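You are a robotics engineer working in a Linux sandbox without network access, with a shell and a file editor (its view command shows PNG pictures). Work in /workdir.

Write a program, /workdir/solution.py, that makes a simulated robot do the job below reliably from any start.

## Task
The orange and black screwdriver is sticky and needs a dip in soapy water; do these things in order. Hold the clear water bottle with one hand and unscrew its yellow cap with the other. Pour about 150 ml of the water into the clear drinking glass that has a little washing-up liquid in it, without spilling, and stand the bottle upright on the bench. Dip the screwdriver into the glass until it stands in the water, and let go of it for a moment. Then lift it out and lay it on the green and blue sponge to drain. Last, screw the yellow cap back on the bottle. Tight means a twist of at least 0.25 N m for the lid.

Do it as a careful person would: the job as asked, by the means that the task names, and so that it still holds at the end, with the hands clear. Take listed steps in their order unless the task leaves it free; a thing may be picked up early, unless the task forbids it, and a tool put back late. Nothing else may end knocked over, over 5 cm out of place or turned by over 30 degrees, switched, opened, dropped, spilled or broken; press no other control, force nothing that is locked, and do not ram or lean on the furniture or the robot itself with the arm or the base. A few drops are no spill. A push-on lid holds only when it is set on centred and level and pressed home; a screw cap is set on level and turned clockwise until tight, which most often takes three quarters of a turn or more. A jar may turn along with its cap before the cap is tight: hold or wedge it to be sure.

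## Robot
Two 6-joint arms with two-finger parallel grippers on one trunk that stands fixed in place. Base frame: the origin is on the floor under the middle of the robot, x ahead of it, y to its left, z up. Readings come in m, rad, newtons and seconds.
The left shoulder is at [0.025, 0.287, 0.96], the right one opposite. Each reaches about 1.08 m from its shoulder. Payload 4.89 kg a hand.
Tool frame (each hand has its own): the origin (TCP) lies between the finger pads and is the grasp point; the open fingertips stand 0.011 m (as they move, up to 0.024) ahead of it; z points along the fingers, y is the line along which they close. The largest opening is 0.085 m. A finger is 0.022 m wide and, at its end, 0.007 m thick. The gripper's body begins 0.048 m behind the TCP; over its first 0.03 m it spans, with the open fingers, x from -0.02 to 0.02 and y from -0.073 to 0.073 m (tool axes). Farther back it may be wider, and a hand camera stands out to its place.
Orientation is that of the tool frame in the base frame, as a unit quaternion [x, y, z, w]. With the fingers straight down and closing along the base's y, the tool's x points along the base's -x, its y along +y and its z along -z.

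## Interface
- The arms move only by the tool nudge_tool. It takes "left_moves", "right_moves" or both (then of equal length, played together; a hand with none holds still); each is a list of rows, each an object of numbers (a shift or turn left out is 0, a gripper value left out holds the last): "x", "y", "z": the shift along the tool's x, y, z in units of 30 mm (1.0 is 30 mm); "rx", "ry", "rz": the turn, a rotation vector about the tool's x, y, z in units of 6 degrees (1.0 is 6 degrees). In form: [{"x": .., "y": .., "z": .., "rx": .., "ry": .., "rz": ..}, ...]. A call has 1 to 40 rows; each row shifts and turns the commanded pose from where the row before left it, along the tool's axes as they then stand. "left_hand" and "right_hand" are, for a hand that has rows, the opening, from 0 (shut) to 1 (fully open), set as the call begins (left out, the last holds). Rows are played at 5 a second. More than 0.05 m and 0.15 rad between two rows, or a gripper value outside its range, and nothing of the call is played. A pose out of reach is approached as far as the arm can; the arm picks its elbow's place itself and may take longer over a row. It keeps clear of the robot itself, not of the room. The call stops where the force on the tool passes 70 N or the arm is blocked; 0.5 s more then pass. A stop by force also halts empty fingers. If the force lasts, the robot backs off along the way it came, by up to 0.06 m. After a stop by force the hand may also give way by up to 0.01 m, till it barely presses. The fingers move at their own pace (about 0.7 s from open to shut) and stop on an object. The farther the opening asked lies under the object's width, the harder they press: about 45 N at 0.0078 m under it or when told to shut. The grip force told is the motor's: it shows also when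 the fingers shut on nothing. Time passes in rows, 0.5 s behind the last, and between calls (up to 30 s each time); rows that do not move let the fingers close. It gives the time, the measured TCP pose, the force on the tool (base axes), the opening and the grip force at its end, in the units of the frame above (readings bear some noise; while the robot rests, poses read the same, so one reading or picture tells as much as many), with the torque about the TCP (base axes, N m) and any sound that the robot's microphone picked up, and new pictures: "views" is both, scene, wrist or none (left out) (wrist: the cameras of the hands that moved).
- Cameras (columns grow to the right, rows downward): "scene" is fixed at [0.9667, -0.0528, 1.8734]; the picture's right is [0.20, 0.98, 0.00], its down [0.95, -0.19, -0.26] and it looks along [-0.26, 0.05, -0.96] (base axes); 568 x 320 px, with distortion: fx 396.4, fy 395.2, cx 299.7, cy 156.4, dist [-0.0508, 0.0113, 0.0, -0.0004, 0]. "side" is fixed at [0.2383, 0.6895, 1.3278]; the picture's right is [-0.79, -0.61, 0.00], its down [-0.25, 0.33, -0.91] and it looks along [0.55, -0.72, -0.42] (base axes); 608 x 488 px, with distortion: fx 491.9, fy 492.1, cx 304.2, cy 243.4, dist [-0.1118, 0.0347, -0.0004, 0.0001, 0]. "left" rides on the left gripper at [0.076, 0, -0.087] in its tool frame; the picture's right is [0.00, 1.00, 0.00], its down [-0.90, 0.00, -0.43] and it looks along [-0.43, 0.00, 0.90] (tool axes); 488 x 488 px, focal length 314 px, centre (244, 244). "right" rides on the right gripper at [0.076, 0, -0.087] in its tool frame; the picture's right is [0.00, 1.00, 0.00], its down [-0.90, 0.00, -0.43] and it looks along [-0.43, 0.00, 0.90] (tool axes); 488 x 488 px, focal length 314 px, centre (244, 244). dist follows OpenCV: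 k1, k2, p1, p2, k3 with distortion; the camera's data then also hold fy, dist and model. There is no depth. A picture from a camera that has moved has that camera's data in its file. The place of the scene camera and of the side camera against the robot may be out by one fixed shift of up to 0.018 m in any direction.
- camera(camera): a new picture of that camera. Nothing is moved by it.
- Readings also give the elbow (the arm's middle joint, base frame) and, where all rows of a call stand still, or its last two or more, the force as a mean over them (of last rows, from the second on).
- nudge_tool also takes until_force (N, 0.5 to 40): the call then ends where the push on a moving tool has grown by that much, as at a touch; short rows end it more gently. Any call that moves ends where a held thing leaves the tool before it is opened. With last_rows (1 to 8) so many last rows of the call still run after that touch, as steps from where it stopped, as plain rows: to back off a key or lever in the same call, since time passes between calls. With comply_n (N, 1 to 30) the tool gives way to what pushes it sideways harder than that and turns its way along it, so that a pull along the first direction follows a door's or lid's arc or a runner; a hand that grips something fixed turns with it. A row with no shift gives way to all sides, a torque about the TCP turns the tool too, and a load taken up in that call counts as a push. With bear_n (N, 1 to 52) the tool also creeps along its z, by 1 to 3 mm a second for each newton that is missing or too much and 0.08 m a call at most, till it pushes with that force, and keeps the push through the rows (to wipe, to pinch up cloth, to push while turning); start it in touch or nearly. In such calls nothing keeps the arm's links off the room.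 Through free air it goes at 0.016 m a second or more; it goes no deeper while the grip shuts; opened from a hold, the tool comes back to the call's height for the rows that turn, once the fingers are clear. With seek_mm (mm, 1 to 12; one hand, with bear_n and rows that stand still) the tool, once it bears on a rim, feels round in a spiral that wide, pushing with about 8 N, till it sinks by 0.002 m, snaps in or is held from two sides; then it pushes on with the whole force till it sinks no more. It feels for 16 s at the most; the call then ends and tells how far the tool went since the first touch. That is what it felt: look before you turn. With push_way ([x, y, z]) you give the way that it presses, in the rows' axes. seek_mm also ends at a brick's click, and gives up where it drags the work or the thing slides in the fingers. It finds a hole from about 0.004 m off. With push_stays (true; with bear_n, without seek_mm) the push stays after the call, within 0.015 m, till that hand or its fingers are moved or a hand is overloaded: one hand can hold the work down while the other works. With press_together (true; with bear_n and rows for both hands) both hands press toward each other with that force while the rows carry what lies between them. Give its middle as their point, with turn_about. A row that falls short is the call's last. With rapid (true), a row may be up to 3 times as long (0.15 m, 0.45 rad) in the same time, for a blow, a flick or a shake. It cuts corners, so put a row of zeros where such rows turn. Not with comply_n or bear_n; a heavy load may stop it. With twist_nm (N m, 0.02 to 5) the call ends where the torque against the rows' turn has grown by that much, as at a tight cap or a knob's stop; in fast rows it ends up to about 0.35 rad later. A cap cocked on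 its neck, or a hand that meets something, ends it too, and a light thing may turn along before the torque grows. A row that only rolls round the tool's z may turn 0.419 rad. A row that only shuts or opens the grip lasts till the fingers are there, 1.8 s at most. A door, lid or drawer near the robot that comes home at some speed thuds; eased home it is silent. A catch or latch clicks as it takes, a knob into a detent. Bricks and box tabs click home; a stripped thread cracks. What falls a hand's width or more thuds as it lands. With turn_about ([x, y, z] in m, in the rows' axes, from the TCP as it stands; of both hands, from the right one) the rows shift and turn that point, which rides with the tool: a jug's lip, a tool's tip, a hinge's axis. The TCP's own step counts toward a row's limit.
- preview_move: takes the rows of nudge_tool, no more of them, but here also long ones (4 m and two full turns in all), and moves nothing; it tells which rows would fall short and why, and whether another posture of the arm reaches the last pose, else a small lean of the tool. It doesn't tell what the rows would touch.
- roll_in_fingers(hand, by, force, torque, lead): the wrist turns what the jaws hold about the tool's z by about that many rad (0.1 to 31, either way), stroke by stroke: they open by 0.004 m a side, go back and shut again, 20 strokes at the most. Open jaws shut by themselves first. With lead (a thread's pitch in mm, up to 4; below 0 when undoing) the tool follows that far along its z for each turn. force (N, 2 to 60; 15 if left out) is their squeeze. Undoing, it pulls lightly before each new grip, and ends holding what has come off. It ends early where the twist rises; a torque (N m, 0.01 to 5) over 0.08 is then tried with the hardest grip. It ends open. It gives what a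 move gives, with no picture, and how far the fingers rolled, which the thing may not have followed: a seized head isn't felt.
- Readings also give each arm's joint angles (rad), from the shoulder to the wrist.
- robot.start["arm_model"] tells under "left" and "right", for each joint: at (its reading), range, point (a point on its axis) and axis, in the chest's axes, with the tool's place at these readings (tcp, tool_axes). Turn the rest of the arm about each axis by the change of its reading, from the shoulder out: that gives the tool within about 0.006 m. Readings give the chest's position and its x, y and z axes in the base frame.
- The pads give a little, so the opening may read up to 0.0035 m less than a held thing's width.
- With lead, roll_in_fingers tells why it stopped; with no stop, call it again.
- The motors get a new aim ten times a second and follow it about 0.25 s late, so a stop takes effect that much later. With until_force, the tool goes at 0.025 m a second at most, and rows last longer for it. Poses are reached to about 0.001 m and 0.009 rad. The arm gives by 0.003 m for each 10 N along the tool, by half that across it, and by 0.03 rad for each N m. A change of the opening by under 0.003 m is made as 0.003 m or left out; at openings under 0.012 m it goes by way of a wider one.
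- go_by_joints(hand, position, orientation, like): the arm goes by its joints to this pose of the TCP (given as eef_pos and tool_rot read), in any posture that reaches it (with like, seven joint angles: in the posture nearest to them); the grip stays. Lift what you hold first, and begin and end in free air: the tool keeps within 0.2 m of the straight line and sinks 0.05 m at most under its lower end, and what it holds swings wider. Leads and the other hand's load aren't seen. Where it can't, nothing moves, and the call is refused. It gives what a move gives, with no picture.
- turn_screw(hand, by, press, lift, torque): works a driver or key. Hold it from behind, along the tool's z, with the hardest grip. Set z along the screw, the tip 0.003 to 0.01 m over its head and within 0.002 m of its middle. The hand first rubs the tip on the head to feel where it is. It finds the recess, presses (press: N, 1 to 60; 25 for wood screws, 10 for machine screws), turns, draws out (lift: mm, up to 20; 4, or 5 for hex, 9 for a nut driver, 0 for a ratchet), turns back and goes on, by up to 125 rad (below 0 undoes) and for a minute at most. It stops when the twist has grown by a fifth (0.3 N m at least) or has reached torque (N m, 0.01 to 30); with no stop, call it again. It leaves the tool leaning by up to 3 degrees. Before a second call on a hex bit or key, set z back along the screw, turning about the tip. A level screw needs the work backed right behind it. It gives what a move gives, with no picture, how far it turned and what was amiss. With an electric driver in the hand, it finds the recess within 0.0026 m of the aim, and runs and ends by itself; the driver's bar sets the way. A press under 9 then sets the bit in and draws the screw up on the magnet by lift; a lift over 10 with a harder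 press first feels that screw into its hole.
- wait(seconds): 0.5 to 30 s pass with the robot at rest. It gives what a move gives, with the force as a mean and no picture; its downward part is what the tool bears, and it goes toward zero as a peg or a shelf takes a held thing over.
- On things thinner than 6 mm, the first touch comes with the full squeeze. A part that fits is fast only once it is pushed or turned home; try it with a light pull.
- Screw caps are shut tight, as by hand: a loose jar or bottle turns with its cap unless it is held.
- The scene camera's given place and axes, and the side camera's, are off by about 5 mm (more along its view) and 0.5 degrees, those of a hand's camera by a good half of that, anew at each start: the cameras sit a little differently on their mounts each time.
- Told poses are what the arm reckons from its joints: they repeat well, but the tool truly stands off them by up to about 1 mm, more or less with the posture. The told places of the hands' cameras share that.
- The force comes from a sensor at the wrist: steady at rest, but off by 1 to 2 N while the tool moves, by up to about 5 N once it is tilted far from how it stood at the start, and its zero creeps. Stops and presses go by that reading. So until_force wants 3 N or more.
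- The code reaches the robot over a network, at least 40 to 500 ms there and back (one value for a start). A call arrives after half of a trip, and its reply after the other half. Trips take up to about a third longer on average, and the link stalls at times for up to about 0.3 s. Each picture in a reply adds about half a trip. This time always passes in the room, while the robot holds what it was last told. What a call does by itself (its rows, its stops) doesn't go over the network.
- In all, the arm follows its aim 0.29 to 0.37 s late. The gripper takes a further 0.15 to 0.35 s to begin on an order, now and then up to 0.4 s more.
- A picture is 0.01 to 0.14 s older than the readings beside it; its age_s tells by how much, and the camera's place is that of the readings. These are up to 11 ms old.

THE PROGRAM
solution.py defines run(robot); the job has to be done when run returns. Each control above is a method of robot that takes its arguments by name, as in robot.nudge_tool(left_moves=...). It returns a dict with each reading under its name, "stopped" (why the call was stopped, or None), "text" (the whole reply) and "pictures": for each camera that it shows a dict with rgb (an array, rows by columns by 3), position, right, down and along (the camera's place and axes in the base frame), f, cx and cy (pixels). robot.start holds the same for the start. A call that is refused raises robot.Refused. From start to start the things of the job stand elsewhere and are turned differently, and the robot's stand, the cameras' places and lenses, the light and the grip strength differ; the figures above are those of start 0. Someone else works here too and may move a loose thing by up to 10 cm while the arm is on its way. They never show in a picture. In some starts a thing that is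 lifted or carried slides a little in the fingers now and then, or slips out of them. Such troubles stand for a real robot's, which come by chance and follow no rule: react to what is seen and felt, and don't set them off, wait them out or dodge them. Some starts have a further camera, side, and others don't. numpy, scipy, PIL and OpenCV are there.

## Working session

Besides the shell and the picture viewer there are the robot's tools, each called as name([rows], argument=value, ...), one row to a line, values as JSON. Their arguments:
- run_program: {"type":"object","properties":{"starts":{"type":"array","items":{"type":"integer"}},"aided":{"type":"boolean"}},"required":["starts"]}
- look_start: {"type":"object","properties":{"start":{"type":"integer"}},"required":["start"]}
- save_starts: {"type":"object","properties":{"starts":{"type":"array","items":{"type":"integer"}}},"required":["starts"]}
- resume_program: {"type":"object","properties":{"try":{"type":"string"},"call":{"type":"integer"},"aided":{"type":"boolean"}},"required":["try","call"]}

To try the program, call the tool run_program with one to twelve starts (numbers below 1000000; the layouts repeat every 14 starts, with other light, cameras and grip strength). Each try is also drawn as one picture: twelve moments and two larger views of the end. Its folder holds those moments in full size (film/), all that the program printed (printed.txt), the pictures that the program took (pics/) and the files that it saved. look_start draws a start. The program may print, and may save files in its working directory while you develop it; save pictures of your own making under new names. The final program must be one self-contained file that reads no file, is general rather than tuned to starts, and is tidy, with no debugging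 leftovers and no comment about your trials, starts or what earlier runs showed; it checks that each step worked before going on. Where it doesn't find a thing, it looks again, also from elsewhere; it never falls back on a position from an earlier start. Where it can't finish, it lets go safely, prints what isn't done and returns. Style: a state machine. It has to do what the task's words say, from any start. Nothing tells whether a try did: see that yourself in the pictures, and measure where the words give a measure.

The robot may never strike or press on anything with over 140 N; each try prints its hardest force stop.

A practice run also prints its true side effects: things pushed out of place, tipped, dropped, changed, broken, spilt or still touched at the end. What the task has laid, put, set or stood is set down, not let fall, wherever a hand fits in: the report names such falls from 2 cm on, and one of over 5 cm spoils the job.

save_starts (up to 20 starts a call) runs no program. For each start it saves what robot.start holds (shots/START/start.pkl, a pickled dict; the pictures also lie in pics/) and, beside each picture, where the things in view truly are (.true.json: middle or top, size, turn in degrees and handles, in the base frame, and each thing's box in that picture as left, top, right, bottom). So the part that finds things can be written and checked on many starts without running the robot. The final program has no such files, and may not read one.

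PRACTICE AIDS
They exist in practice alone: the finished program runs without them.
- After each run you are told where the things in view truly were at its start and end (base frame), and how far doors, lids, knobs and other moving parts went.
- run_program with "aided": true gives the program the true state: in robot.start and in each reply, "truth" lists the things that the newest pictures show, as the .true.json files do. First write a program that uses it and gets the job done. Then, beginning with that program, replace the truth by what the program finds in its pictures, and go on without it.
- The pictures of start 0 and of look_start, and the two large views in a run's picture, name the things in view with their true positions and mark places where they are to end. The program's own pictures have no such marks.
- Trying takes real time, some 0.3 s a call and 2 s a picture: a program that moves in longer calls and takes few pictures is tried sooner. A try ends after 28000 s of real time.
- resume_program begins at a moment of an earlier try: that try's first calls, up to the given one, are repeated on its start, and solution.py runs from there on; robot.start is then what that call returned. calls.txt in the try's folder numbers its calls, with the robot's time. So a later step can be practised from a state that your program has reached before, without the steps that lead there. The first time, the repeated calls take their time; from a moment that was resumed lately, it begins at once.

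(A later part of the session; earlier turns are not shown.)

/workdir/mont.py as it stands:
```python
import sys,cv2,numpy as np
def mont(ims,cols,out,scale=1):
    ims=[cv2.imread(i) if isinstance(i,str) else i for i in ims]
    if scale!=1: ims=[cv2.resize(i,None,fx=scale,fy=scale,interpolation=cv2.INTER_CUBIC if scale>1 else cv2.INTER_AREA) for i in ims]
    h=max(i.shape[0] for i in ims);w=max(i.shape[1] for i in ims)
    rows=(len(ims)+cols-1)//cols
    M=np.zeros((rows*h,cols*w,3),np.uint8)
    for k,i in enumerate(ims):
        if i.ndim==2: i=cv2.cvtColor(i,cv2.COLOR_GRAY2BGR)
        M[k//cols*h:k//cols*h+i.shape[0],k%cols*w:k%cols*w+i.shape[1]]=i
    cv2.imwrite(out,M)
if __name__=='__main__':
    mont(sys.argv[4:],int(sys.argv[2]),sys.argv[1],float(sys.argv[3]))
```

View /workdir/v/scenes.png

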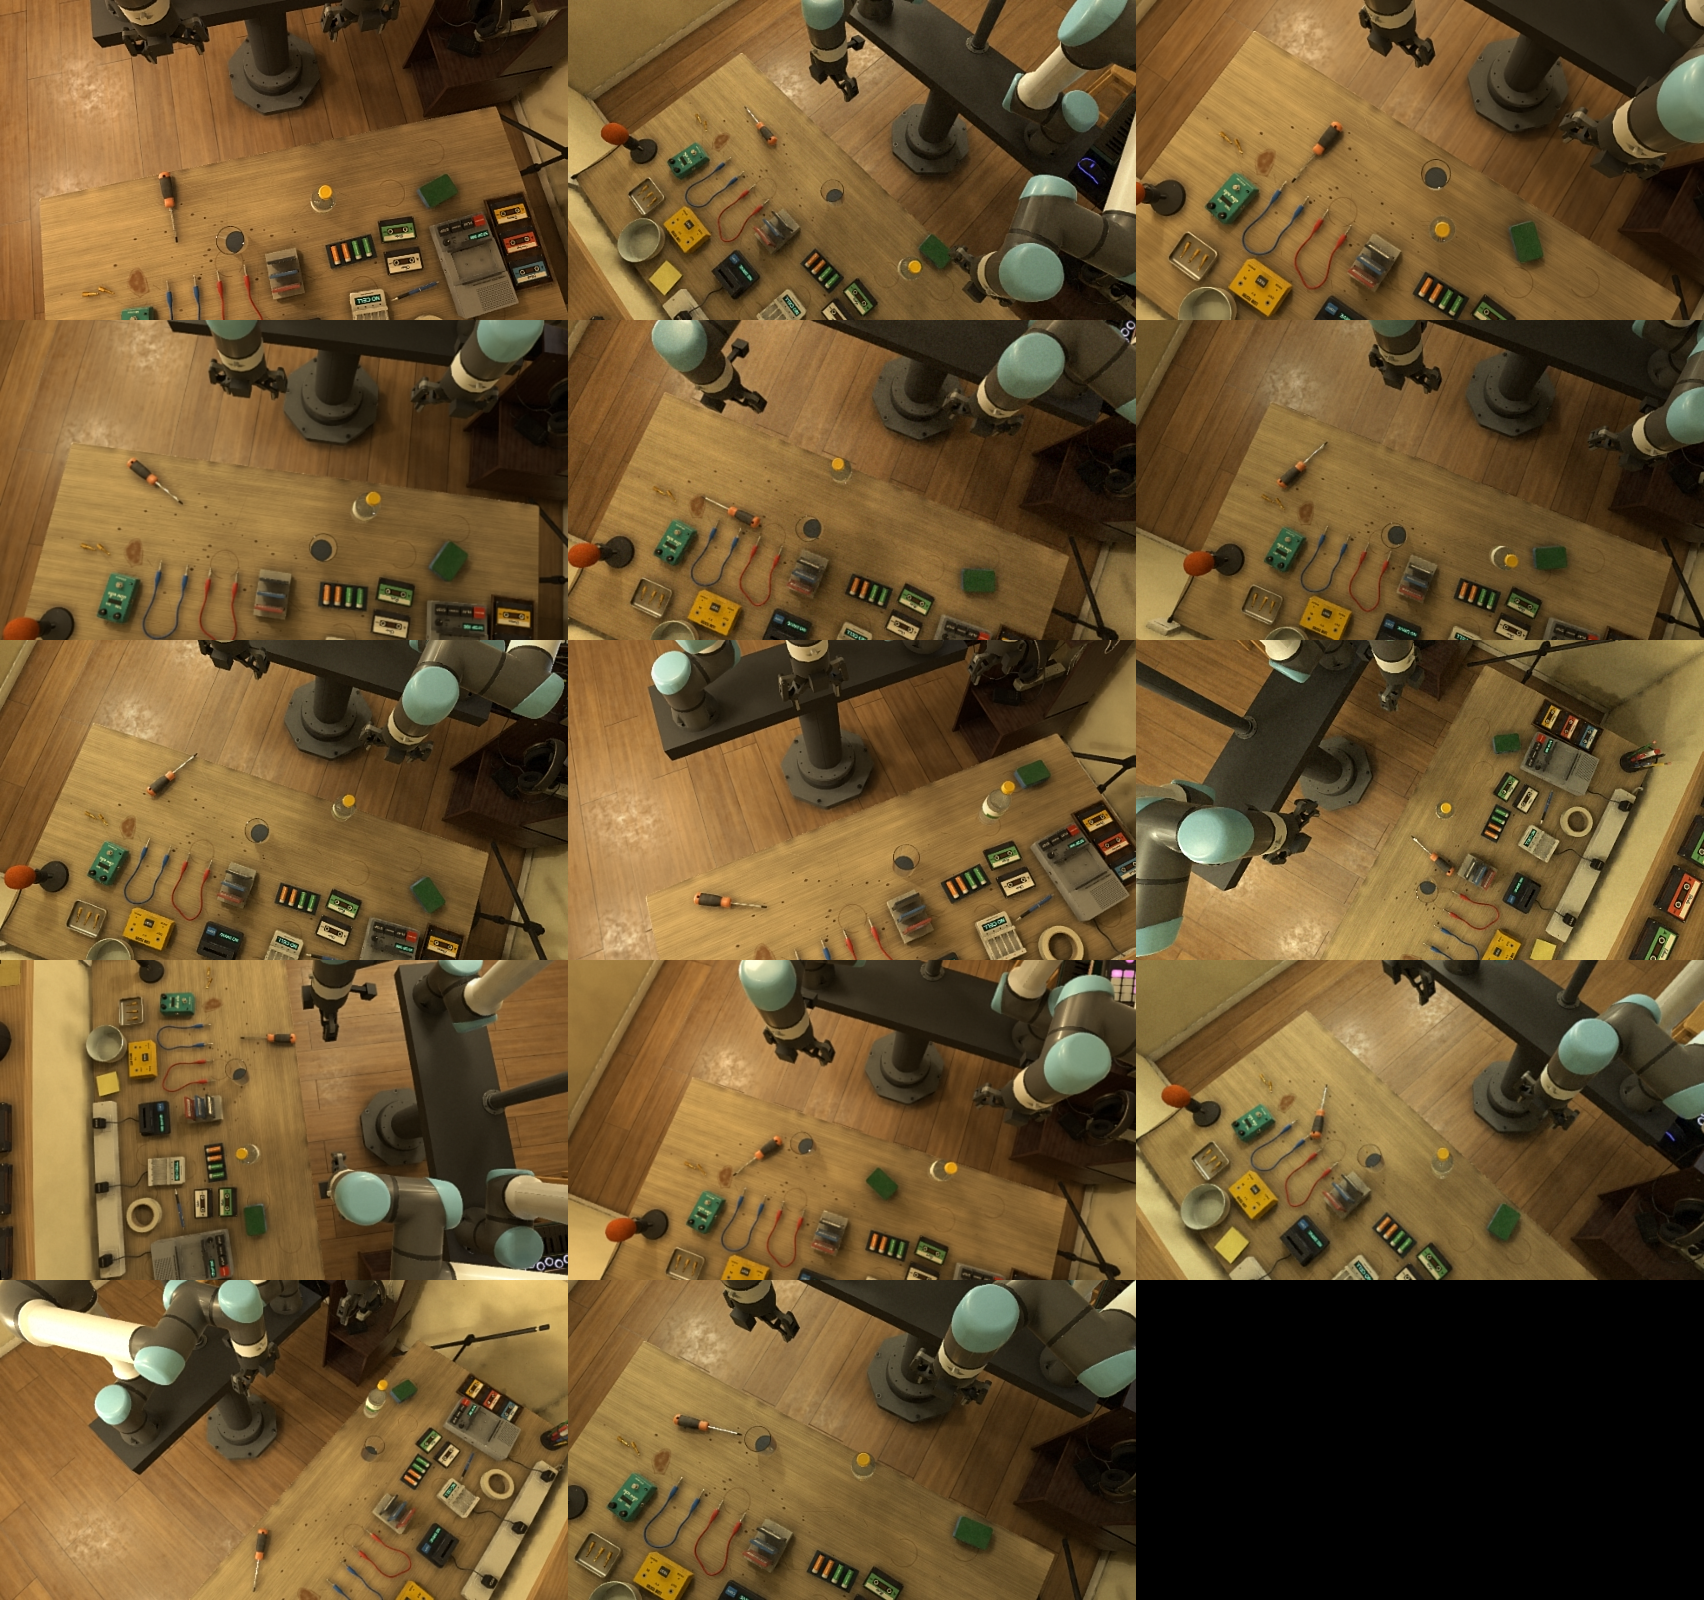

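View /workdir/v/sides.png

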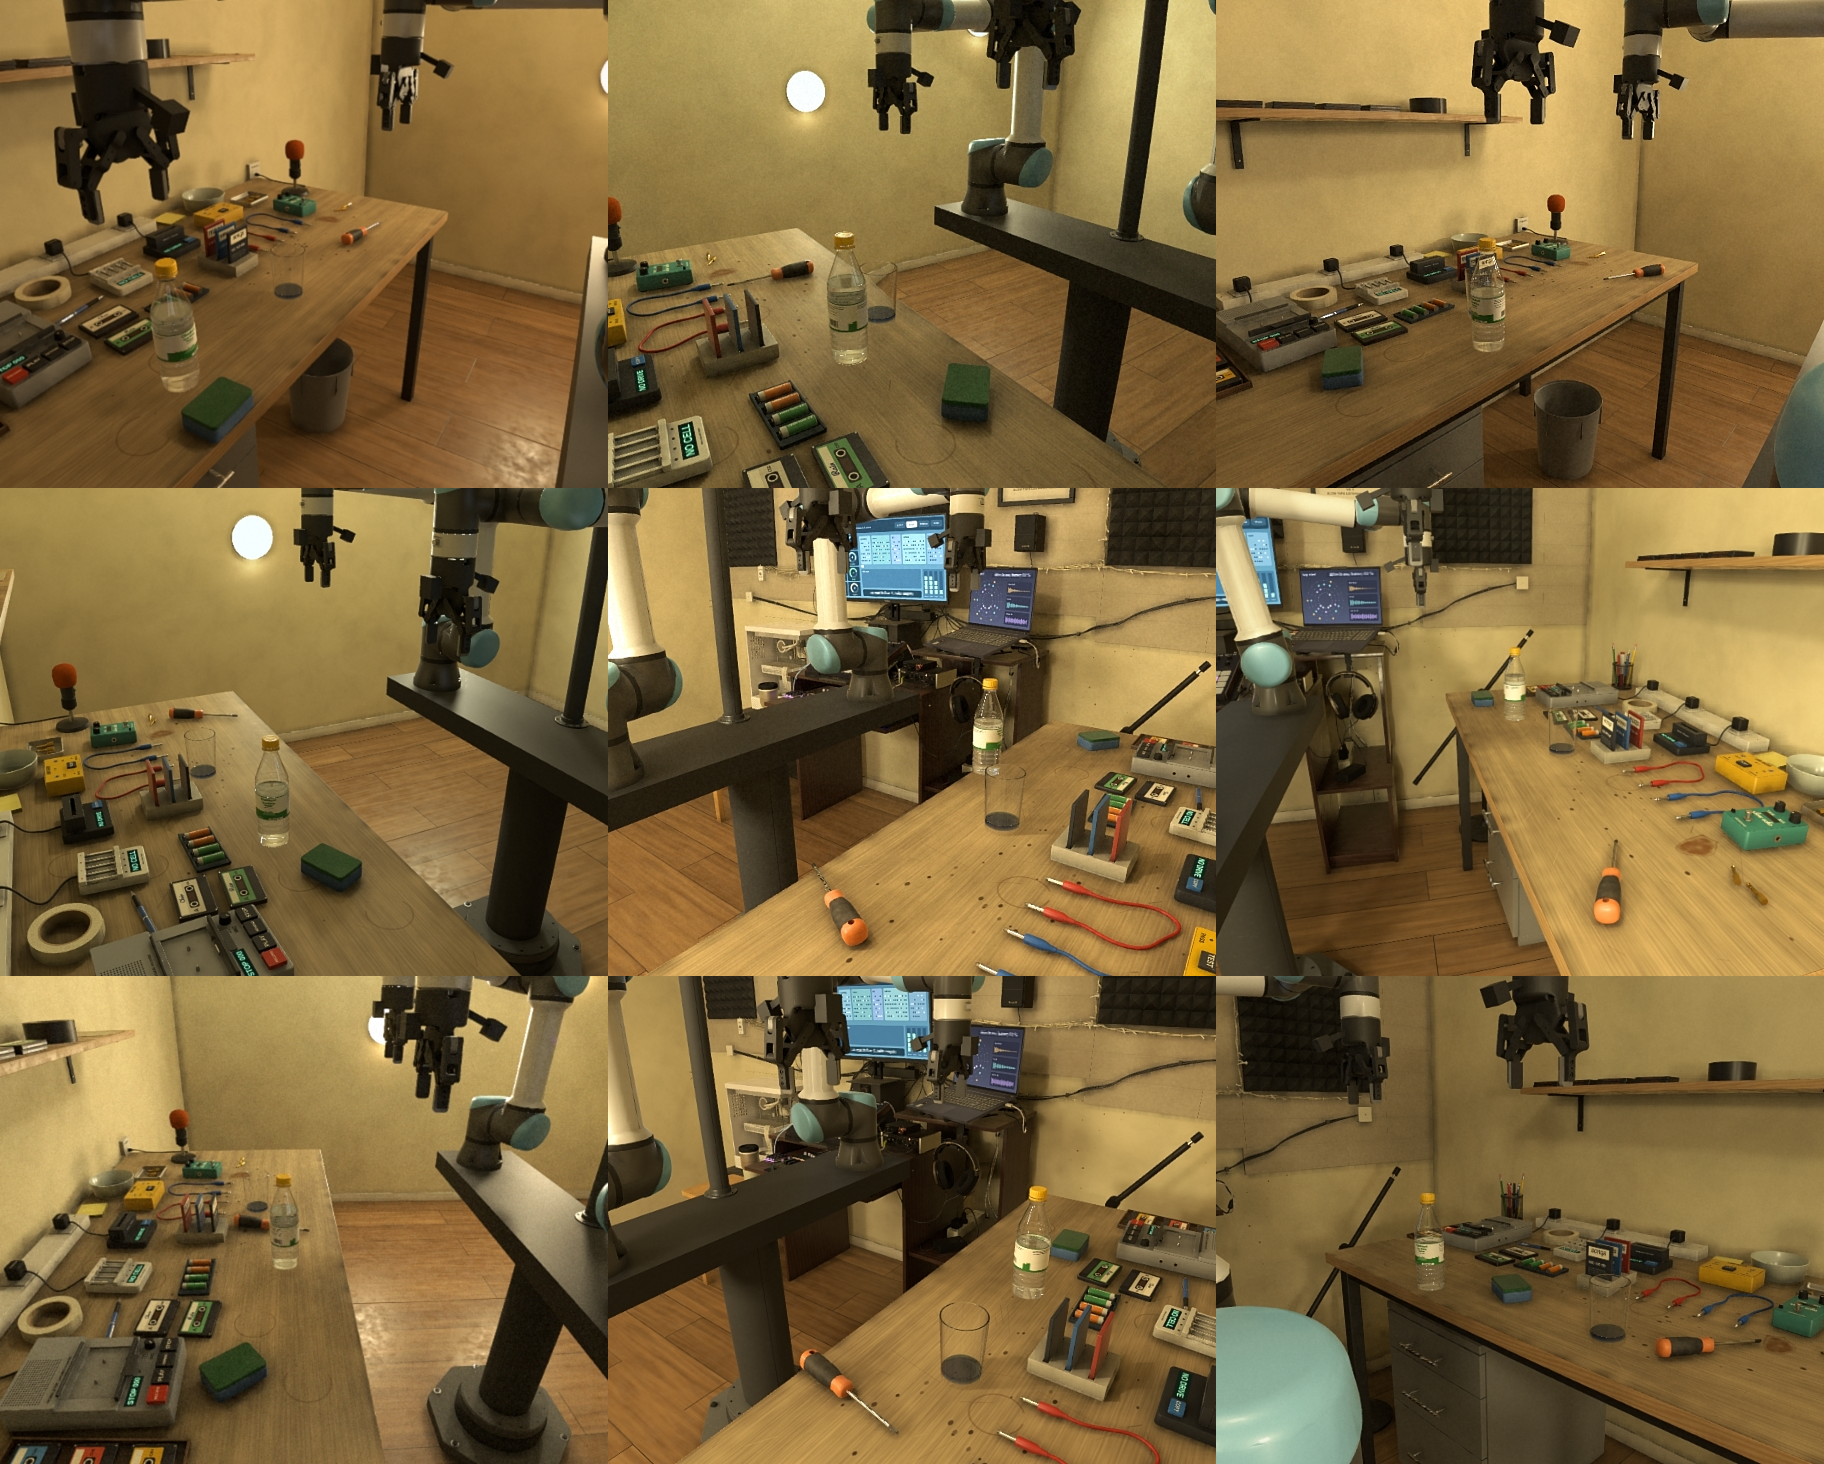

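View /workdir/v/lefts.png

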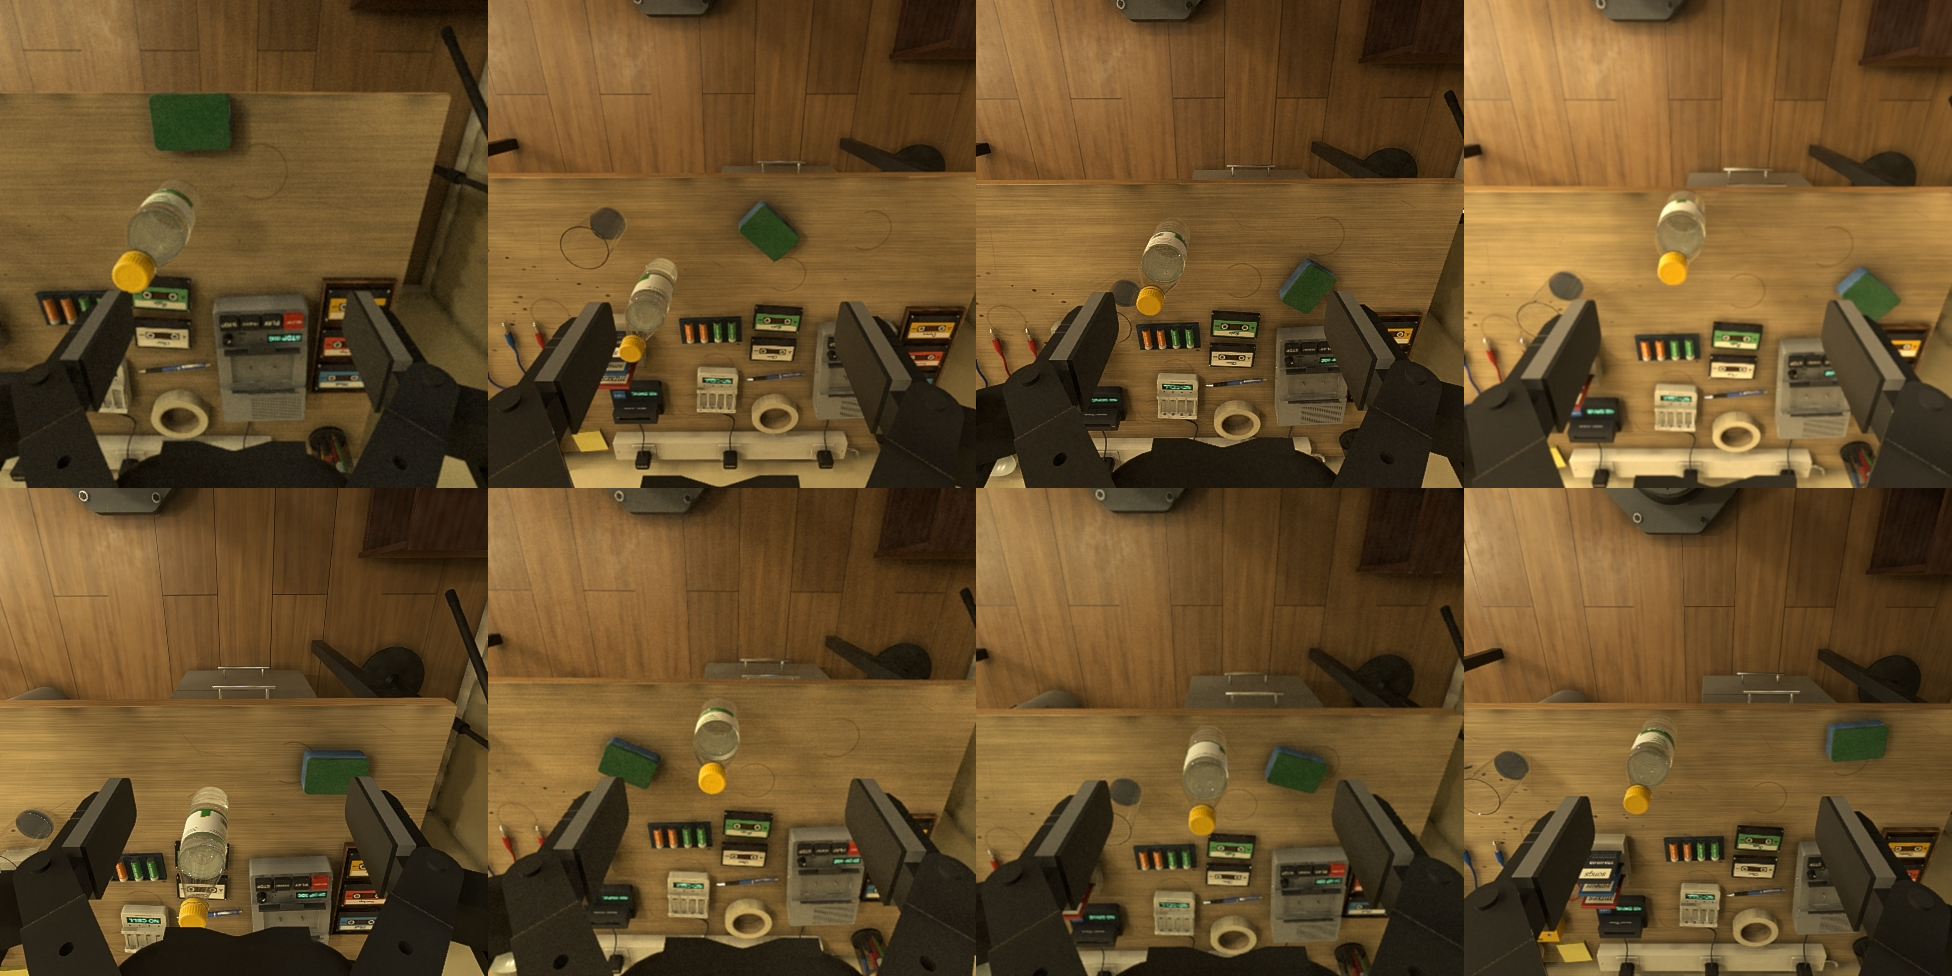

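```bash
cd /workdir
cat > kin.py <<'E'
import numpy as np
from scipy.spatial.transform import Rotation as Rot
def unit(v):
    v=np.asarray(v,float); return v/np.linalg.norm(v)
def rot(v):
    return Rot.from_rotvec(v).as_matrix()
class Arm:
    def __init__(s,m,chest):
        k=[0,1,3,4,5,6]
        s.at=np.array(m['at'])[k]; s.rng=np.array(m['range'])[k]
        s.pt=np.array(m['point'])[k]+chest; s.ax=np.array([unit(m['axis'][i]) for i in k])
        s.tcp=np.array(m['tcp'])+chest; s.R=np.array(m['tool_axes']).T
    def fk(s,q):
        R=np.eye(3);t=np.zeros(3);P=[];A=[]
        for i in range(6):
            P.append(R@s.pt[i]+t);A.append(R@s.ax[i])
            Ri=rot(s.ax[i]*(q[i]-s.at[i])); t=R@(s.pt[i]-Ri@s.pt[i])+t; R=R@Ri
        return R@s.tcp+t,R@s.R,np.array(P),np.array(A)
E
python3 -c "
import pickle,numpy as np
from kin import *
np.set_printoptions(precision=4,suppress=True)
for st in (0,1,7):
  s=pickle.load(open(f'shots/{st}/start.pkl','rb'))
  for h in ('left','right'):
    a=Arm(s['arm_model'][h],np.array(s['chest position']))
    p,R,P,A=a.fk(np.zeros(6))
    if st==0: print(h,p,R,P,A,sep='\n')
    else: print(h,p,R.ravel())
    c=s['pictures'][h]; Rt=Rot.from_quat(s[h+'_tool_rot']).as_matrix()
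    print('cam',Rt.T@(c['position']-s[h+'_eef_pos']),Rt.T@c['along'])
"
python3 - <<'E'
import cv2
from mont import mont
a=cv2.imread('/workdir/shots/9/pics/000_side.png');b=cv2.imread('/workdir/shots/2/pics/000_side.png');c=cv2.imread('/workdir/shots/0/pics/000_side.png')
mont([a[200:470,180:480],b[200:470,100:400],c[0:270,300:600]],3,'/workdir/v/a.png',2.2)
E
```

```text
left
[0.1598 0.0439 1.7771]
[[-1.      0.0001 -0.0001]
 [ 0.0001  0.0001 -1.    ]
 [-0.0001 -1.     -0.0001]]
[[0.0598 0.42   0.9601]
 [0.0598 0.2821 0.9601]
 [0.0598 0.413  1.3851]
 [0.0599 0.413  1.7771]
 [0.0599 0.286  1.7771]
 [0.1599 0.186  1.7771]]
[[ 0.      0.     -1.    ]
 [ 0.      1.      0.    ]
 [ 0.      1.     -0.    ]
 [-0.     -1.     -0.    ]
 [ 1.     -0.     -0.    ]
 [ 0.0001  1.      0.0001]]
cam [ 0.076  -0.     -0.0879] [-0.4301 -0.001   0.9027]
right
[ 0.1599 -0.044   1.7772]
[[-1.      0.0002  0.0001]
 [ 0.     -0.      1.    ]
 [ 0.0002  1.      0.    ]]
[[ 0.0598 -0.42    0.9601]
 [ 0.0598 -0.282   0.9601]
 [ 0.0598 -0.413   1.3851]
 [ 0.0599 -0.4131  1.7772]
 [ 0.06   -0.286   1.7772]
 [ 0.1599 -0.186   1.7771]]
[[ 0.      0.      1.    ]
 [ 0.      1.      0.    ]
 [ 0.      1.     -0.    ]
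 [-0.     -1.     -0.    ]
 [-1.      0.      0.0002]
 [ 0.0001  1.      0.    ]]
cam [ 0.0776  0.0004 -0.0873] [-0.4307 -0.0011  0.9025]
left [0.1599 0.0439 1.7769] [-1.      0.0003  0.0001 -0.0001  0.0001 -1.     -0.0003 -1.     -0.0001]
cam [ 0.0762  0.0002 -0.0878] [-0.431  -0.0005  0.9023]
right [ 0.1599 -0.0441  1.7769] [-1.     -0.     -0.     -0.      0.0001  1.     -0.      1.     -0.0001]
cam [ 0.0769 -0.001  -0.0873] [-0.4309 -0.0004  0.9024]
left [0.1602 0.0439 1.777 ] [-1.     -0.0001  0.     -0.      0.0001 -1.      0.0001 -1.     -0.0001]
cam [ 0.0767 -0.0001 -0.0879] [-0.4297  0.0008  0.903 ]
right [ 0.1601 -0.0439  1.777 ] [-1.      0.0001 -0.     -0.      0.0001  1.      0.0001  1.     -0.0001]
cam [ 0.0761  0.0009 -0.0873] [-0.4288  0.0009  0.9034]
```

View /workdir/v/a.png

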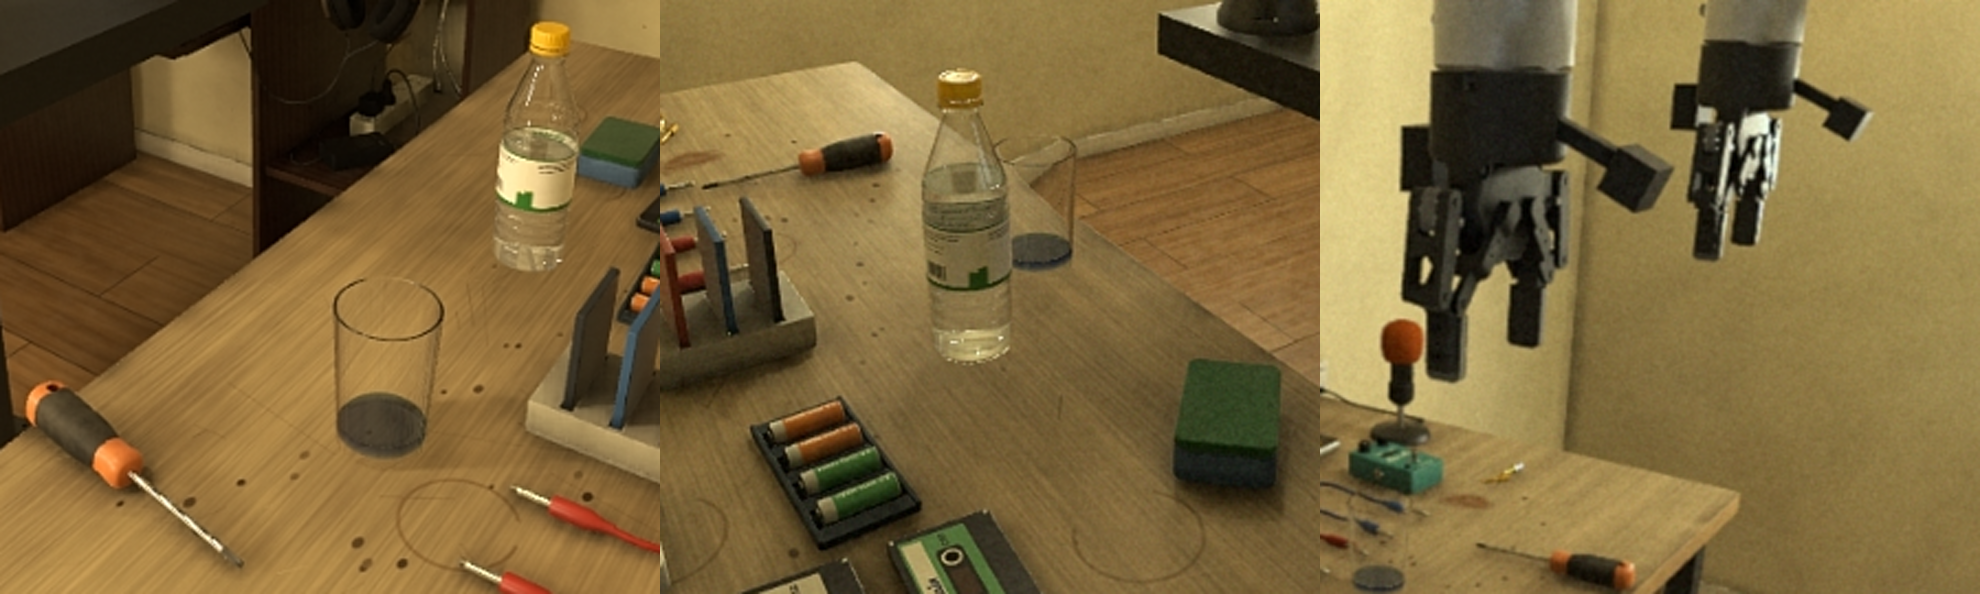

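```bash
cd /workdir; cat > lib0.py <<'E'
import math, pickle
import numpy as np, cv2
from scipy.spatial.transform import Rotation
np.set_printoptions(precision=4,suppress=True,linewidth=200)
UP=np.array([0,0,1.])
def unit(v):
    v=np.asarray(v,float); return v/np.linalg.norm(v)
def rot(v): return Rotation.from_rotvec(np.array(v,float)).as_matrix()
def rotvec(R): return Rotation.from_matrix(R).as_rotvec()
def frame(z,x):
    z=unit(z); x=unit(x-np.dot(x,z)*z); return np.column_stack([x,np.cross(z,x),z])
def heading(a): return np.array([math.cos(a),math.sin(a),0.])
def wrap(a): return (a+np.pi)%(2*np.pi)-np.pi
MIR=np.diag([1.,-1,1]); R0=np.array([[-1.,0,0],[0,0,1],[0,1,0]])
BASE=np.array([0.06,-0.42,0.96])
RNG=np.array([[-2.967,2.967],[-1.658,1.954],[0.035,2.862],[-1.151,4.764],[-2.967,2.967],[-3.054,3.054]])
def ik(hand,p,R,flip):
    if hand=='left': p=MIR@p; R=MIR@R@MIR
    w=p-0.242*R[:,2]-BASE
    r=math.hypot(w[0],w[1])
    q1=math.atan2(w[1],w[0])-math.asin(min(1,0.134/r))
    M=rot([0,0,-q1])@R@R0.T
    z=M[:,1]; s=-1 if flip else 1
    q5=s*math.acos(np.clip(z[1],-1,1))
    phi=math.atan2(-s*z[0],-s*z[2])
    N=(rot([0,phi,0])@rot([-q5,0,0])).T@M
    q6=math.atan2(N[0,2],N[0,0])
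    u=w[0]*math.cos(q1)+w[1]*math.sin(q1)-0.1*math.cos(phi); v=w[2]+0.1*math.sin(phi)
    c=(u*u+v*v-0.425**2-0.392**2)/(2*0.425*0.392)
    if abs(c)>1: return None
    q3=math.acos(c); q2=math.atan2(u,v)-math.atan2(0.392*math.sin(q3),0.425+0.392*c)
    q4=(q2+q3-phi+1.335)%(2*np.pi)-1.335
    return np.array([q1,q2,q3,q4,q5,q6])
class Bot:
    def __init__(s,robot):
        s.r=robot; s.last=robot.start; s.n=0; s.truth={}; s.note(robot.start)
    def note(s,o):
        s.last=o
        for t in (o.get('truth') or []): s.truth[t['name']]=t
        return o
    def pose(s,h): return np.array(s.last[h+'_eef_pos']),Rotation.from_quat(s.last[h+'_tool_rot']).as_matrix()
    def rows(s,h,ps,step=0.04,turn=0.12):
        p,R=s.pose(h); out=[]
        for P,Q in ps:
            Q=R if Q is None else Q
            rv=rotvec(R.T@Q); n=max(1,math.ceil(max(np.linalg.norm(P-p)/step,np.linalg.norm(rv)/turn)))
            d=(P-p)/n
            for i in range(n):
                v=R.T@d/0.03; w=rv/n/math.radians(6)
                out.append(dict(x=v[0],y=v[1],z=v[2],rx=w[0],ry=w[1],rz=w[2])); R=R@rot(rv/n)
            p=P
        return [{k:float(v) for k,v in r.items()} for r in out]
    def move(s,h,p,R=None,step=0.04,turn=0.12,**kw):
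        return s.path(h,[(np.array(p,float),R)],step,turn,**kw)
    def path(s,h,ps,step=0.04,turn=0.12,**kw):
        rows=s.rows(h,ps,step,turn)
        for i in range(0,len(rows),40):
            o=s.note(s.r.nudge_tool(**{h+'_moves':rows[i:i+40]},**kw))
            if o['stopped']: print('STOP',o['stopped']); break
        return o
    def grip(s,h,v): return s.note(s.r.nudge_tool(**{h+'_moves':[{'x':0}],h+'_hand':v}))
    def joints(s,h,p,R,flip):
        q=ik(h,np.array(p,float),R,flip)
        return s.note(s.r.go_by_joints(hand=h,position=[float(x) for x in p],orientation=Rotation.from_matrix(R).as_quat().tolist(),like=[float(x) for x in np.insert(q,2,0)]))
    def pic(s,c,name=None):
        o=s.note(s.r.camera(camera=c)); pic=o['pictures'][c]
        if name: pickle.dump((pic,{k:v for k,v in o.items() if k!='pictures'}),open(name+'.pkl','wb'))
        return pic
    def show(s,h,tag=''):
        o=s.last; print(tag,'t',o['t'],'p',o[h+'_eef_pos'],'F',o[h+'_wrist_force'],'T',o[h+'_ft_torque'],'w',o[h+'_grip_width'],o[h+'_finger_force'],o['stopped'])
def campose(eye,target,xdir):
    """tool pose whose camera sits at eye and looks at target; tool x leans toward xdir"""
    a=unit(np.array(target,float)-eye); C=frame(a,np.array(xdir,float))
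    R=C@rot([0,math.asin(0.43),0]); return eye-R@np.array([0.076,0,-0.0875]),R
E
cat > solution.py <<'E'
import sys,os; sys.path.insert(0,'/workdir')
from lib0 import *
def run(robot):
    print(os.getcwd())
    b=Bot(robot); T=b.truth
    for h in ('left','right'): print(ik(h,*b.pose(h),False),b.last[h+'_joint angles'])
    B=np.array(T['water bottle']['centre']);G=np.array(T['drinking glass']['centre']);S=np.array(T['cross screwdriver']['centre']);P=np.array(T['sponge']['centre'])
    # right: screwdriver from above
    o=b.move('right',*campose(S+[0,0,0.22],S,[-1,0,0])); print(o['text']); print({k:type(v) for k,v in o.items()})
    b.pic('right','sd_top')
    b.move('right',*campose(G+[0,-0.2,0.3],G,[-1,0,0]))
    b.pic('right','glass_obl')
    b.move('right',*campose(G+[0,0,0.3],G,[-1,0,0]))
    b.pic('right','glass_top')
    b.move('right',[0.55,-0.3,1.15],frame(-UP,np.array([-1.,0,0])))
    b.move('left',*campose(P+[0,0,0.25],P,[-1,0,0])); b.pic('left','sponge_top')
    b.move('left',[0.55,0.35,1.2],frame(-UP,np.array([-1.,0,0])))
    a=unit([1,-0.3,0]); R=frame(a,UP); g=np.array([B[0],B[1],0.855])
    o=b.joints('left',g-0.2*a+[0,0,0.2],R,True); print(o['text'])
    b.pic('side'); b.pic('left','b0')
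    b.move('left',g-0.15*a+[0,0,0.1],R); b.pic('left','b1')
    b.move('left',g-0.09*a,R); b.pic('left','b2')
    b.move('left',g,R,step=0.02); b.pic('left','b3'); b.show('left')
    for v in (0.8,0.75,0.7,0.65,0.0):
        b.grip('left',v); b.show('left',v)
    b.pic('left','b4');b.pic('side')
    b.move('left',g+[0,0,0.02],R,step=0.01); b.show('left','lift')
    for i in range(8):
        b.note(robot.wait(seconds=0.5 if i<4 else 5)); b.show('left')
    for i in range(3):
        b.note(robot.nudge_tool(left_moves=[{'x':0}]*3)); b.show('left','still')
    b.move('left',g,R,step=0.01,until_force=3); b.show('left','down'); print(b.last['text'])
E
```

```text
(no output)
```

run_program(starts=[9], aided=true)

```text
start 9: the program crashed; ended at 3 s after 2 calls; force stops 0; side effects: none; picture: runs/002_start9/film.png
truly, at the start (base frame, m): water bottle middle [0.779, 0.077, 0.856], turned -174.0 degrees; drinking glass middle [0.79, -0.205, 0.805], turned -164.0 degrees; repair bench top top [0.96, -0.07, 0.75], turned 0.0 degrees; cross screwdriver middle [0.68, -0.339, 0.765], turned -9.0 degrees; sponge middle [0.79, 0.298, 0.766]; lid middle [0.779, 0.077, 0.96], turned -174.0 degrees
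truly, at the end (base frame, m): water bottle middle [0.779, 0.077, 0.856], turned -174.0 degrees; drinking glass middle [0.79, -0.205, 0.805], turned -164.0 degrees; repair bench top top [0.96, -0.07, 0.75], turned 0.0 degrees; cross screwdriver middle [0.68, -0.339, 0.765], turned -9.0 degrees; sponge middle [0.79, 0.298, 0.766]; blue sending plug middle [0.936, -0.345, 0.757], turned -90.0 degrees; red return plug middle [0.936, -0.28, 0.757], turned -90.0 degrees; blue return plug middle [0.936, -0.42, 0.757], turned -90.0 degrees; red sending plug middle [0.936, -0.205, 0.757], turned -90.0 degrees; lid middle [0.779, 0.077, 0.96], turned -174.0 degrees; solid state drive middle [0.896, -0.1, 0.804], turned -90.0 degrees; solid state drive middle [0.931, -0.1, 0.804], turned -90.0 degrees; drive rack middle [0.93, -0.1, 0.764], turned -90.0 degrees; blue patch lead middle [1.031, -0.389, 0.753]; echo pedal middle [1.0, -0.51, 0.769], turned -96.0 degrees; red patch lead middle [1.025, -0.234, 0.754]
ist_force: [0.2, 0.1, -0.4]
left_ft_torque: [0.01, 0.02, -0.01]
left_grip_width: 0.0852
left_finger_force: 0.0
left_joint angles: [0.22, 0.058, 0.0, 1.634, 1.691, 1.571, 0.222]
left_elbow: [0.0831, 0.4079, 1.3839]
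right_eef_pos: [0.7107, -0.3388, 0.873]
right_tool_rot: [-0.001, 0.975, 0.001, -0.222]
right_wrist_force: [-0.3, 0.6, -2.0]
right_ft_torque: [-0.05, 0.09, 0.03]
right_grip_width: 0.0852
right_finger_force: 0.1
right_joint angles: [-0.072, 0.75, 0.0, 1.175, 1.478, 1.6, -0.065]
right_elbow: [0.3498, -0.434, 1.271]
right joints allow a turn about the tool's z of: [2.967, -2.967]
chest position: [0.0001, 0.0001, 0.9599]
chest axes: [[1.0, 0.0, -0.0001], [0.0, 1.0, -0.0001], [0.0001, 0.0001, 1.0]]
{'stopped': <class 'NoneType'>, 'text': <class 'str'>, 't': <class 'float'>, 'left_eef_pos': <class 'list'>, 'left_tool_rot': <class 'list'>, 'left_wrist_force': <class 'list'>, 'left_ft_torque': <class 'list'>, 'left_grip_width': <class 'float'>, 'left_finger_force': <class 'float'>, 'left_joint angles': <class 'list'>, 'left_elbow': <class 'list'>, 'right_eef_pos': <class 'list'>, 'right_tool_rot': <class 'list'>, 'right_wrist_force': <class 'list'>, 'right_ft_torque': <class 'list'>, 'right_grip_width': <class 'float'>, 'right_finger_force': <class 'float'>, 'right_joint angles': <class 'list'>, 'right_elbow': <class 'list'>, "right joints allow a turn about the tool's z of": <class 'list'>, 'chest position': <class 'list'>, 'chest axes': <class 'list'>, 'truth': <class 'list'>, 'pictures': <class 'dict'>}
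Traceback (most recent call last):
  File "solution.py", line 11, in run
    b.move('right',*campose(G+[0,-0.2,0.3],G,[-1,0,0]))
    ~~~~~~^^^^^^^^^^^^^^^^^^^^^^^^^^^^^^^^^^^^^^^^^^^^^
  File "/workdir/lib0.py", line 54, in move
    return s.path(h,[(np.array(p,float),R)],step,turn,**kw)
           ~~~~~~^^^^^^^^^^^^^^^^^^^^^^^^^^^^^^^^^^^^^^^^^^
  File "/workdir/lib0.py", line 56, in path
    rows=s.rows(h,ps,step,turn)
  File "/workdir/lib0.py", line 43, in rows
    p,R=s.pose(h); out=[]
        ~~~~~~^^^
  File "/workdir/lib0.py", line 41, in pose
    def pose(s,h): return np.array(s.last[h+'_eef_pos']),Rotation.from_quat(s.last[h+'_tool_rot']).as_matrix()
                                   ~~~~~~^^^^^^^^^^^^^^
KeyError: 'right_eef_pos'
```

```bash
cd /workdir; sed -i 's/        s.last=o$/        s.last={**s.last,**o}/' lib0.py; sed -i "s/; print(o\['text'\]); print({k:type(v) for k,v in o.items()})//; s/o=b.joints(\(.*\)); print(o\['text'\])/o=b.joints(\1); print(o['text'][:200], o['left_joint angles'])/; s/; print(b.last\['text'\])/; print(b.last['text'][:200])/" solution.py; head -5 runs/002_start9/printed.txt; ls runs/002_start9 runs/002_start9/*/; cat runs/002_start9/calls.txt | cut -c1-200
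```

```text
/workdir/runs/002_start9
[0.2208 0.0593 1.6325 1.6894 1.5723 0.2228] [0.22, 0.059, 0.0, 1.634, 1.689, 1.571, 0.222]
[ 0.1656 -0.0036  1.5149  1.5113  1.5708  0.1656] [0.166, -0.003, 0.0, 1.515, 1.511, 1.571, 0.166]
t: 2.9
left_eef_pos: [0.5321, 0.1772, 1.0947]
runs/002_start9:
calls.txt
film
film.png
pics
printed.txt
sd_top.pkl
solution.py

runs/002_start9/film/:
00_0s.png
01_0s.png
02_0s.png
03_0s.png
04_0s.png
05_0s.png
06_3s.png
07_3s.png
08_3s.png
09_3s.png
10_3s.png
11_3s.png

runs/002_start9/pics/:
000_left.json
000_left.png
000_right.json
000_right.png
000_scene.json
000_scene.png
000_side.json
000_side.png
002_right.json
002_right.png
1 2.9 s nudge_tool
2 3.2 s camera
```

run_program(starts=[9], aided=true)

```text
start 9: the program ran to its end; ended at 77 s after 39 calls; force stops 0; side effects: water is still touched; picture: runs/003_start9/film.png
truly, at the start (base frame, m): water bottle middle [0.779, 0.077, 0.856], turned -174.0 degrees; drinking glass middle [0.79, -0.205, 0.805], turned -164.0 degrees; repair bench top top [0.96, -0.07, 0.75], turned 0.0 degrees; cross screwdriver middle [0.68, -0.339, 0.765], turned -9.0 degrees; sponge middle [0.79, 0.298, 0.766]; lid middle [0.779, 0.077, 0.96], turned -174.0 degrees
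truly, at the end (base frame, m): water bottle middle [0.779, 0.077, 0.857], turned -174.0 degrees; drinking glass middle [0.79, -0.205, 0.805], turned -164.0 degrees; repair bench top top [0.96, -0.07, 0.75], turned 0.0 degrees; cross screwdriver middle [0.68, -0.339, 0.765], turned -9.0 degrees; sponge middle [0.79, 0.298, 0.766]; lid middle [0.779, 0.077, 0.96], turned -174.0 degrees; rechargeable battery middle [0.911, 0.075, 0.76], turned -88.0 degrees; rechargeable battery middle [0.91, 0.105, 0.76], turned -88.0 degrees; rechargeable battery middle [0.912, 0.045, 0.76], turned -88.0 degrees; battery tray middle [0.91, 0.09, 0.754], turned -88.0 degrees; rechargeable battery middle [0.909, 0.135, 0.76], turned -88.0 degrees; cassette middle [0.88, 0.23, 0.754], turned -94.0 degrees; solid state drive middle [0.896, -0.1, 0.804], turned -90.0 degrees; solid state drive middle [0.931, -0.1, 0.804], turned -90.0 degrees; drive rack middle [0.93, -0.1, 0.764], turned -90.0 degrees; cassette middle [0.965, 0.225, 0.754], turned -93.0 degrees
truly, parts that move: echo time knob turns from 0 (shut) to 270 (open) degrees: 0 at the start, 0 to 0 on the way, 0 at the end; tape stop key slides from 0 (shut) to 4 (open) mm: -0 at the start, -0 to -0 on the way, -0 at the end; tape rewind key slides from 0 (shut) to 4 (open) mm: -0 at the start, -0 to -0 on the way, -0 at the end; tape volume knob turns from 0 (shut) to 270 (open) degrees: 0 at the start, 0 to 0 on the way, 0 at the end; tape play key slides from 0 (shut) to 4 (open) mm: -0 at the start, -0 to -0 on the way, -0 at the end; tape record key slides from 0 (shut) to 4 (open) mm: -0 at the start, -0 to -0 on the way, -0 at the end; tape recorder lid turns from 0 (shut) to 100 (open) degrees: -0 at the start, -0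 to -0 on the way, -0 at the end
103]
left_wrist_force: [1.1, -0.3, 1.1]
left_ft_torque: [0.1, 0.23, 0.0]
left_grip_width: 0.0852
left_finger_force: [0.255, 0.052, 0.0, 2.14, 0.62, -1.532, 0.0]
 t 29.3 p [0.7793, 0.0776, 0.8552] F [1.0, 0.6, 0.8] T [0.09, 0.21, -0.12] w 0.0852 0.0 None
0.8 t 31.6 p [0.7793, 0.0776, 0.8552] F [1.1, 0.8, 1.0] T [0.09, 0.24, -0.15] w 0.0684 0.2 None
0.75 t 33.0 p [0.7793, 0.0776, 0.8552] F [1.1, 0.8, 0.8] T [0.08, 0.21, -0.15] w 0.0644 0.0 None
0.7 t 34.6 p [0.7792, 0.0775, 0.8553] F [0.9, 0.2, 0.6] T [0.03, 0.13, -0.12] w 0.0612 12.2 None
0.65 t 36.8 p [0.779, 0.0776, 0.8553] F [1.3, 0.3, 0.5] T [0.05, 0.15, -0.1] w 0.06 29.1 None
0.0 t 38.6 p [0.7789, 0.0776, 0.8553] F [0.7, 0.6, 0.4] T [0.05, 0.15, -0.11] w 0.0592 42.0 None
lift t 41.1 p [0.7797, 0.0767, 0.8744] F [0.9, 0.4, -2.7] T [0.08, 0.16, -0.11] w 0.0592 41.7 None
 t 42.5 p [0.7798, 0.0767, 0.875] F [1.1, -0.1, -2.9] T [0.06, 0.12, -0.05] w 0.0592 41.6 None
 t 43.8 p [0.7798, 0.0767, 0.875] F [0.8, 0.1, -3.0] T [0.06, 0.11, -0.06] w 0.0592 43.0 None
 t 45.1 p [0.7798, 0.0767, 0.875] F [0.8, 0.3, -2.7] T [0.07, 0.16, -0.1] w 0.0592 41.9 None
 t 46.4 p [0.7798, 0.0767, 0.875] F [1.0, 0.1, -3.1] T [0.05, 0.11, -0.06] w 0.0592 42.0 None
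 t 52.3 p [0.7798, 0.0767, 0.875] F [0.9, 0.0, -3.0] T [0.06, 0.11, -0.06] w 0.0592 42.0 None
 t 58.1 p [0.7798, 0.0767, 0.875] F [1.1, 0.1, -2.9] T [0.06, 0.13, -0.08] w 0.0592 42.5 None
 t 63.9 p [0.7798, 0.0767, 0.875] F [1.1, 0.0, -3.2] T [0.05, 0.09, -0.06] w 0.0592 42.4 None
 t 69.8 p [0.7798, 0.0767, 0.875] F [1.1, 0.1, -3.1] T [0.06, 0.1, -0.08] w 0.0592 41.9 None
still t 71.3 p [0.7798, 0.0767, 0.875] F [0.9, 0.4, -3.0] T [0.05, 0.1, -0.11] w 0.0592 42.2 None
still t 72.9 p [0.7798, 0.0767, 0.875] F [1.0, 0.1, -2.9] T [0.06, 0.13, -0.07] w 0.0592 42.2 None
still t 74.4 p [0.7798, 0.0767, 0.875] F [1.2, 0.2, -3.2] T [0.05, 0.09, -0.1] w 0.0592 41.6 None
STOP stopped in row 3 (left hand): the force on the tool changed by as much as was asked; the commanded pose now lies on the row's line, as far along as the tool got
down t 76.6 p [0.7787, 0.077, 0.8556] F [1.3, 0.2, -2.2] T [0.1, 0.23, -0.07] w 0.0592 42.3 stopped in row 3 (left hand): the force on the tool changed by as much as was asked; the commanded pose now lies on the row's line, as far along as the tool got
t: 76.6
left_eef_pos: [0.7787, 0.077, 0.8556]
left_tool_rot: [0.698, -0.103, 0.701, 0.103]
left_wrist_force: [1.3, 0.2, -2.2]
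left_ft_torque: [0.1, 0.23, -0.07]
left_grip_width: 0.0592
left_finger_for
```

```bash
cd /workdir; ls runs/003_start9/pics | grep png | tr '\n' ' '; python3 mont.py v/a.png 4 1 $(ls runs/003_start9/pics/*.png | grep -v 000_)
```

```text
000_left.png 000_right.png 000_scene.png 000_side.png 002_right.png 005_right.png 007_right.png 011_left.png 015_side.png 016_left.png 019_left.png 021_left.png 024_left.png 031_left.png 032_side.png 
```

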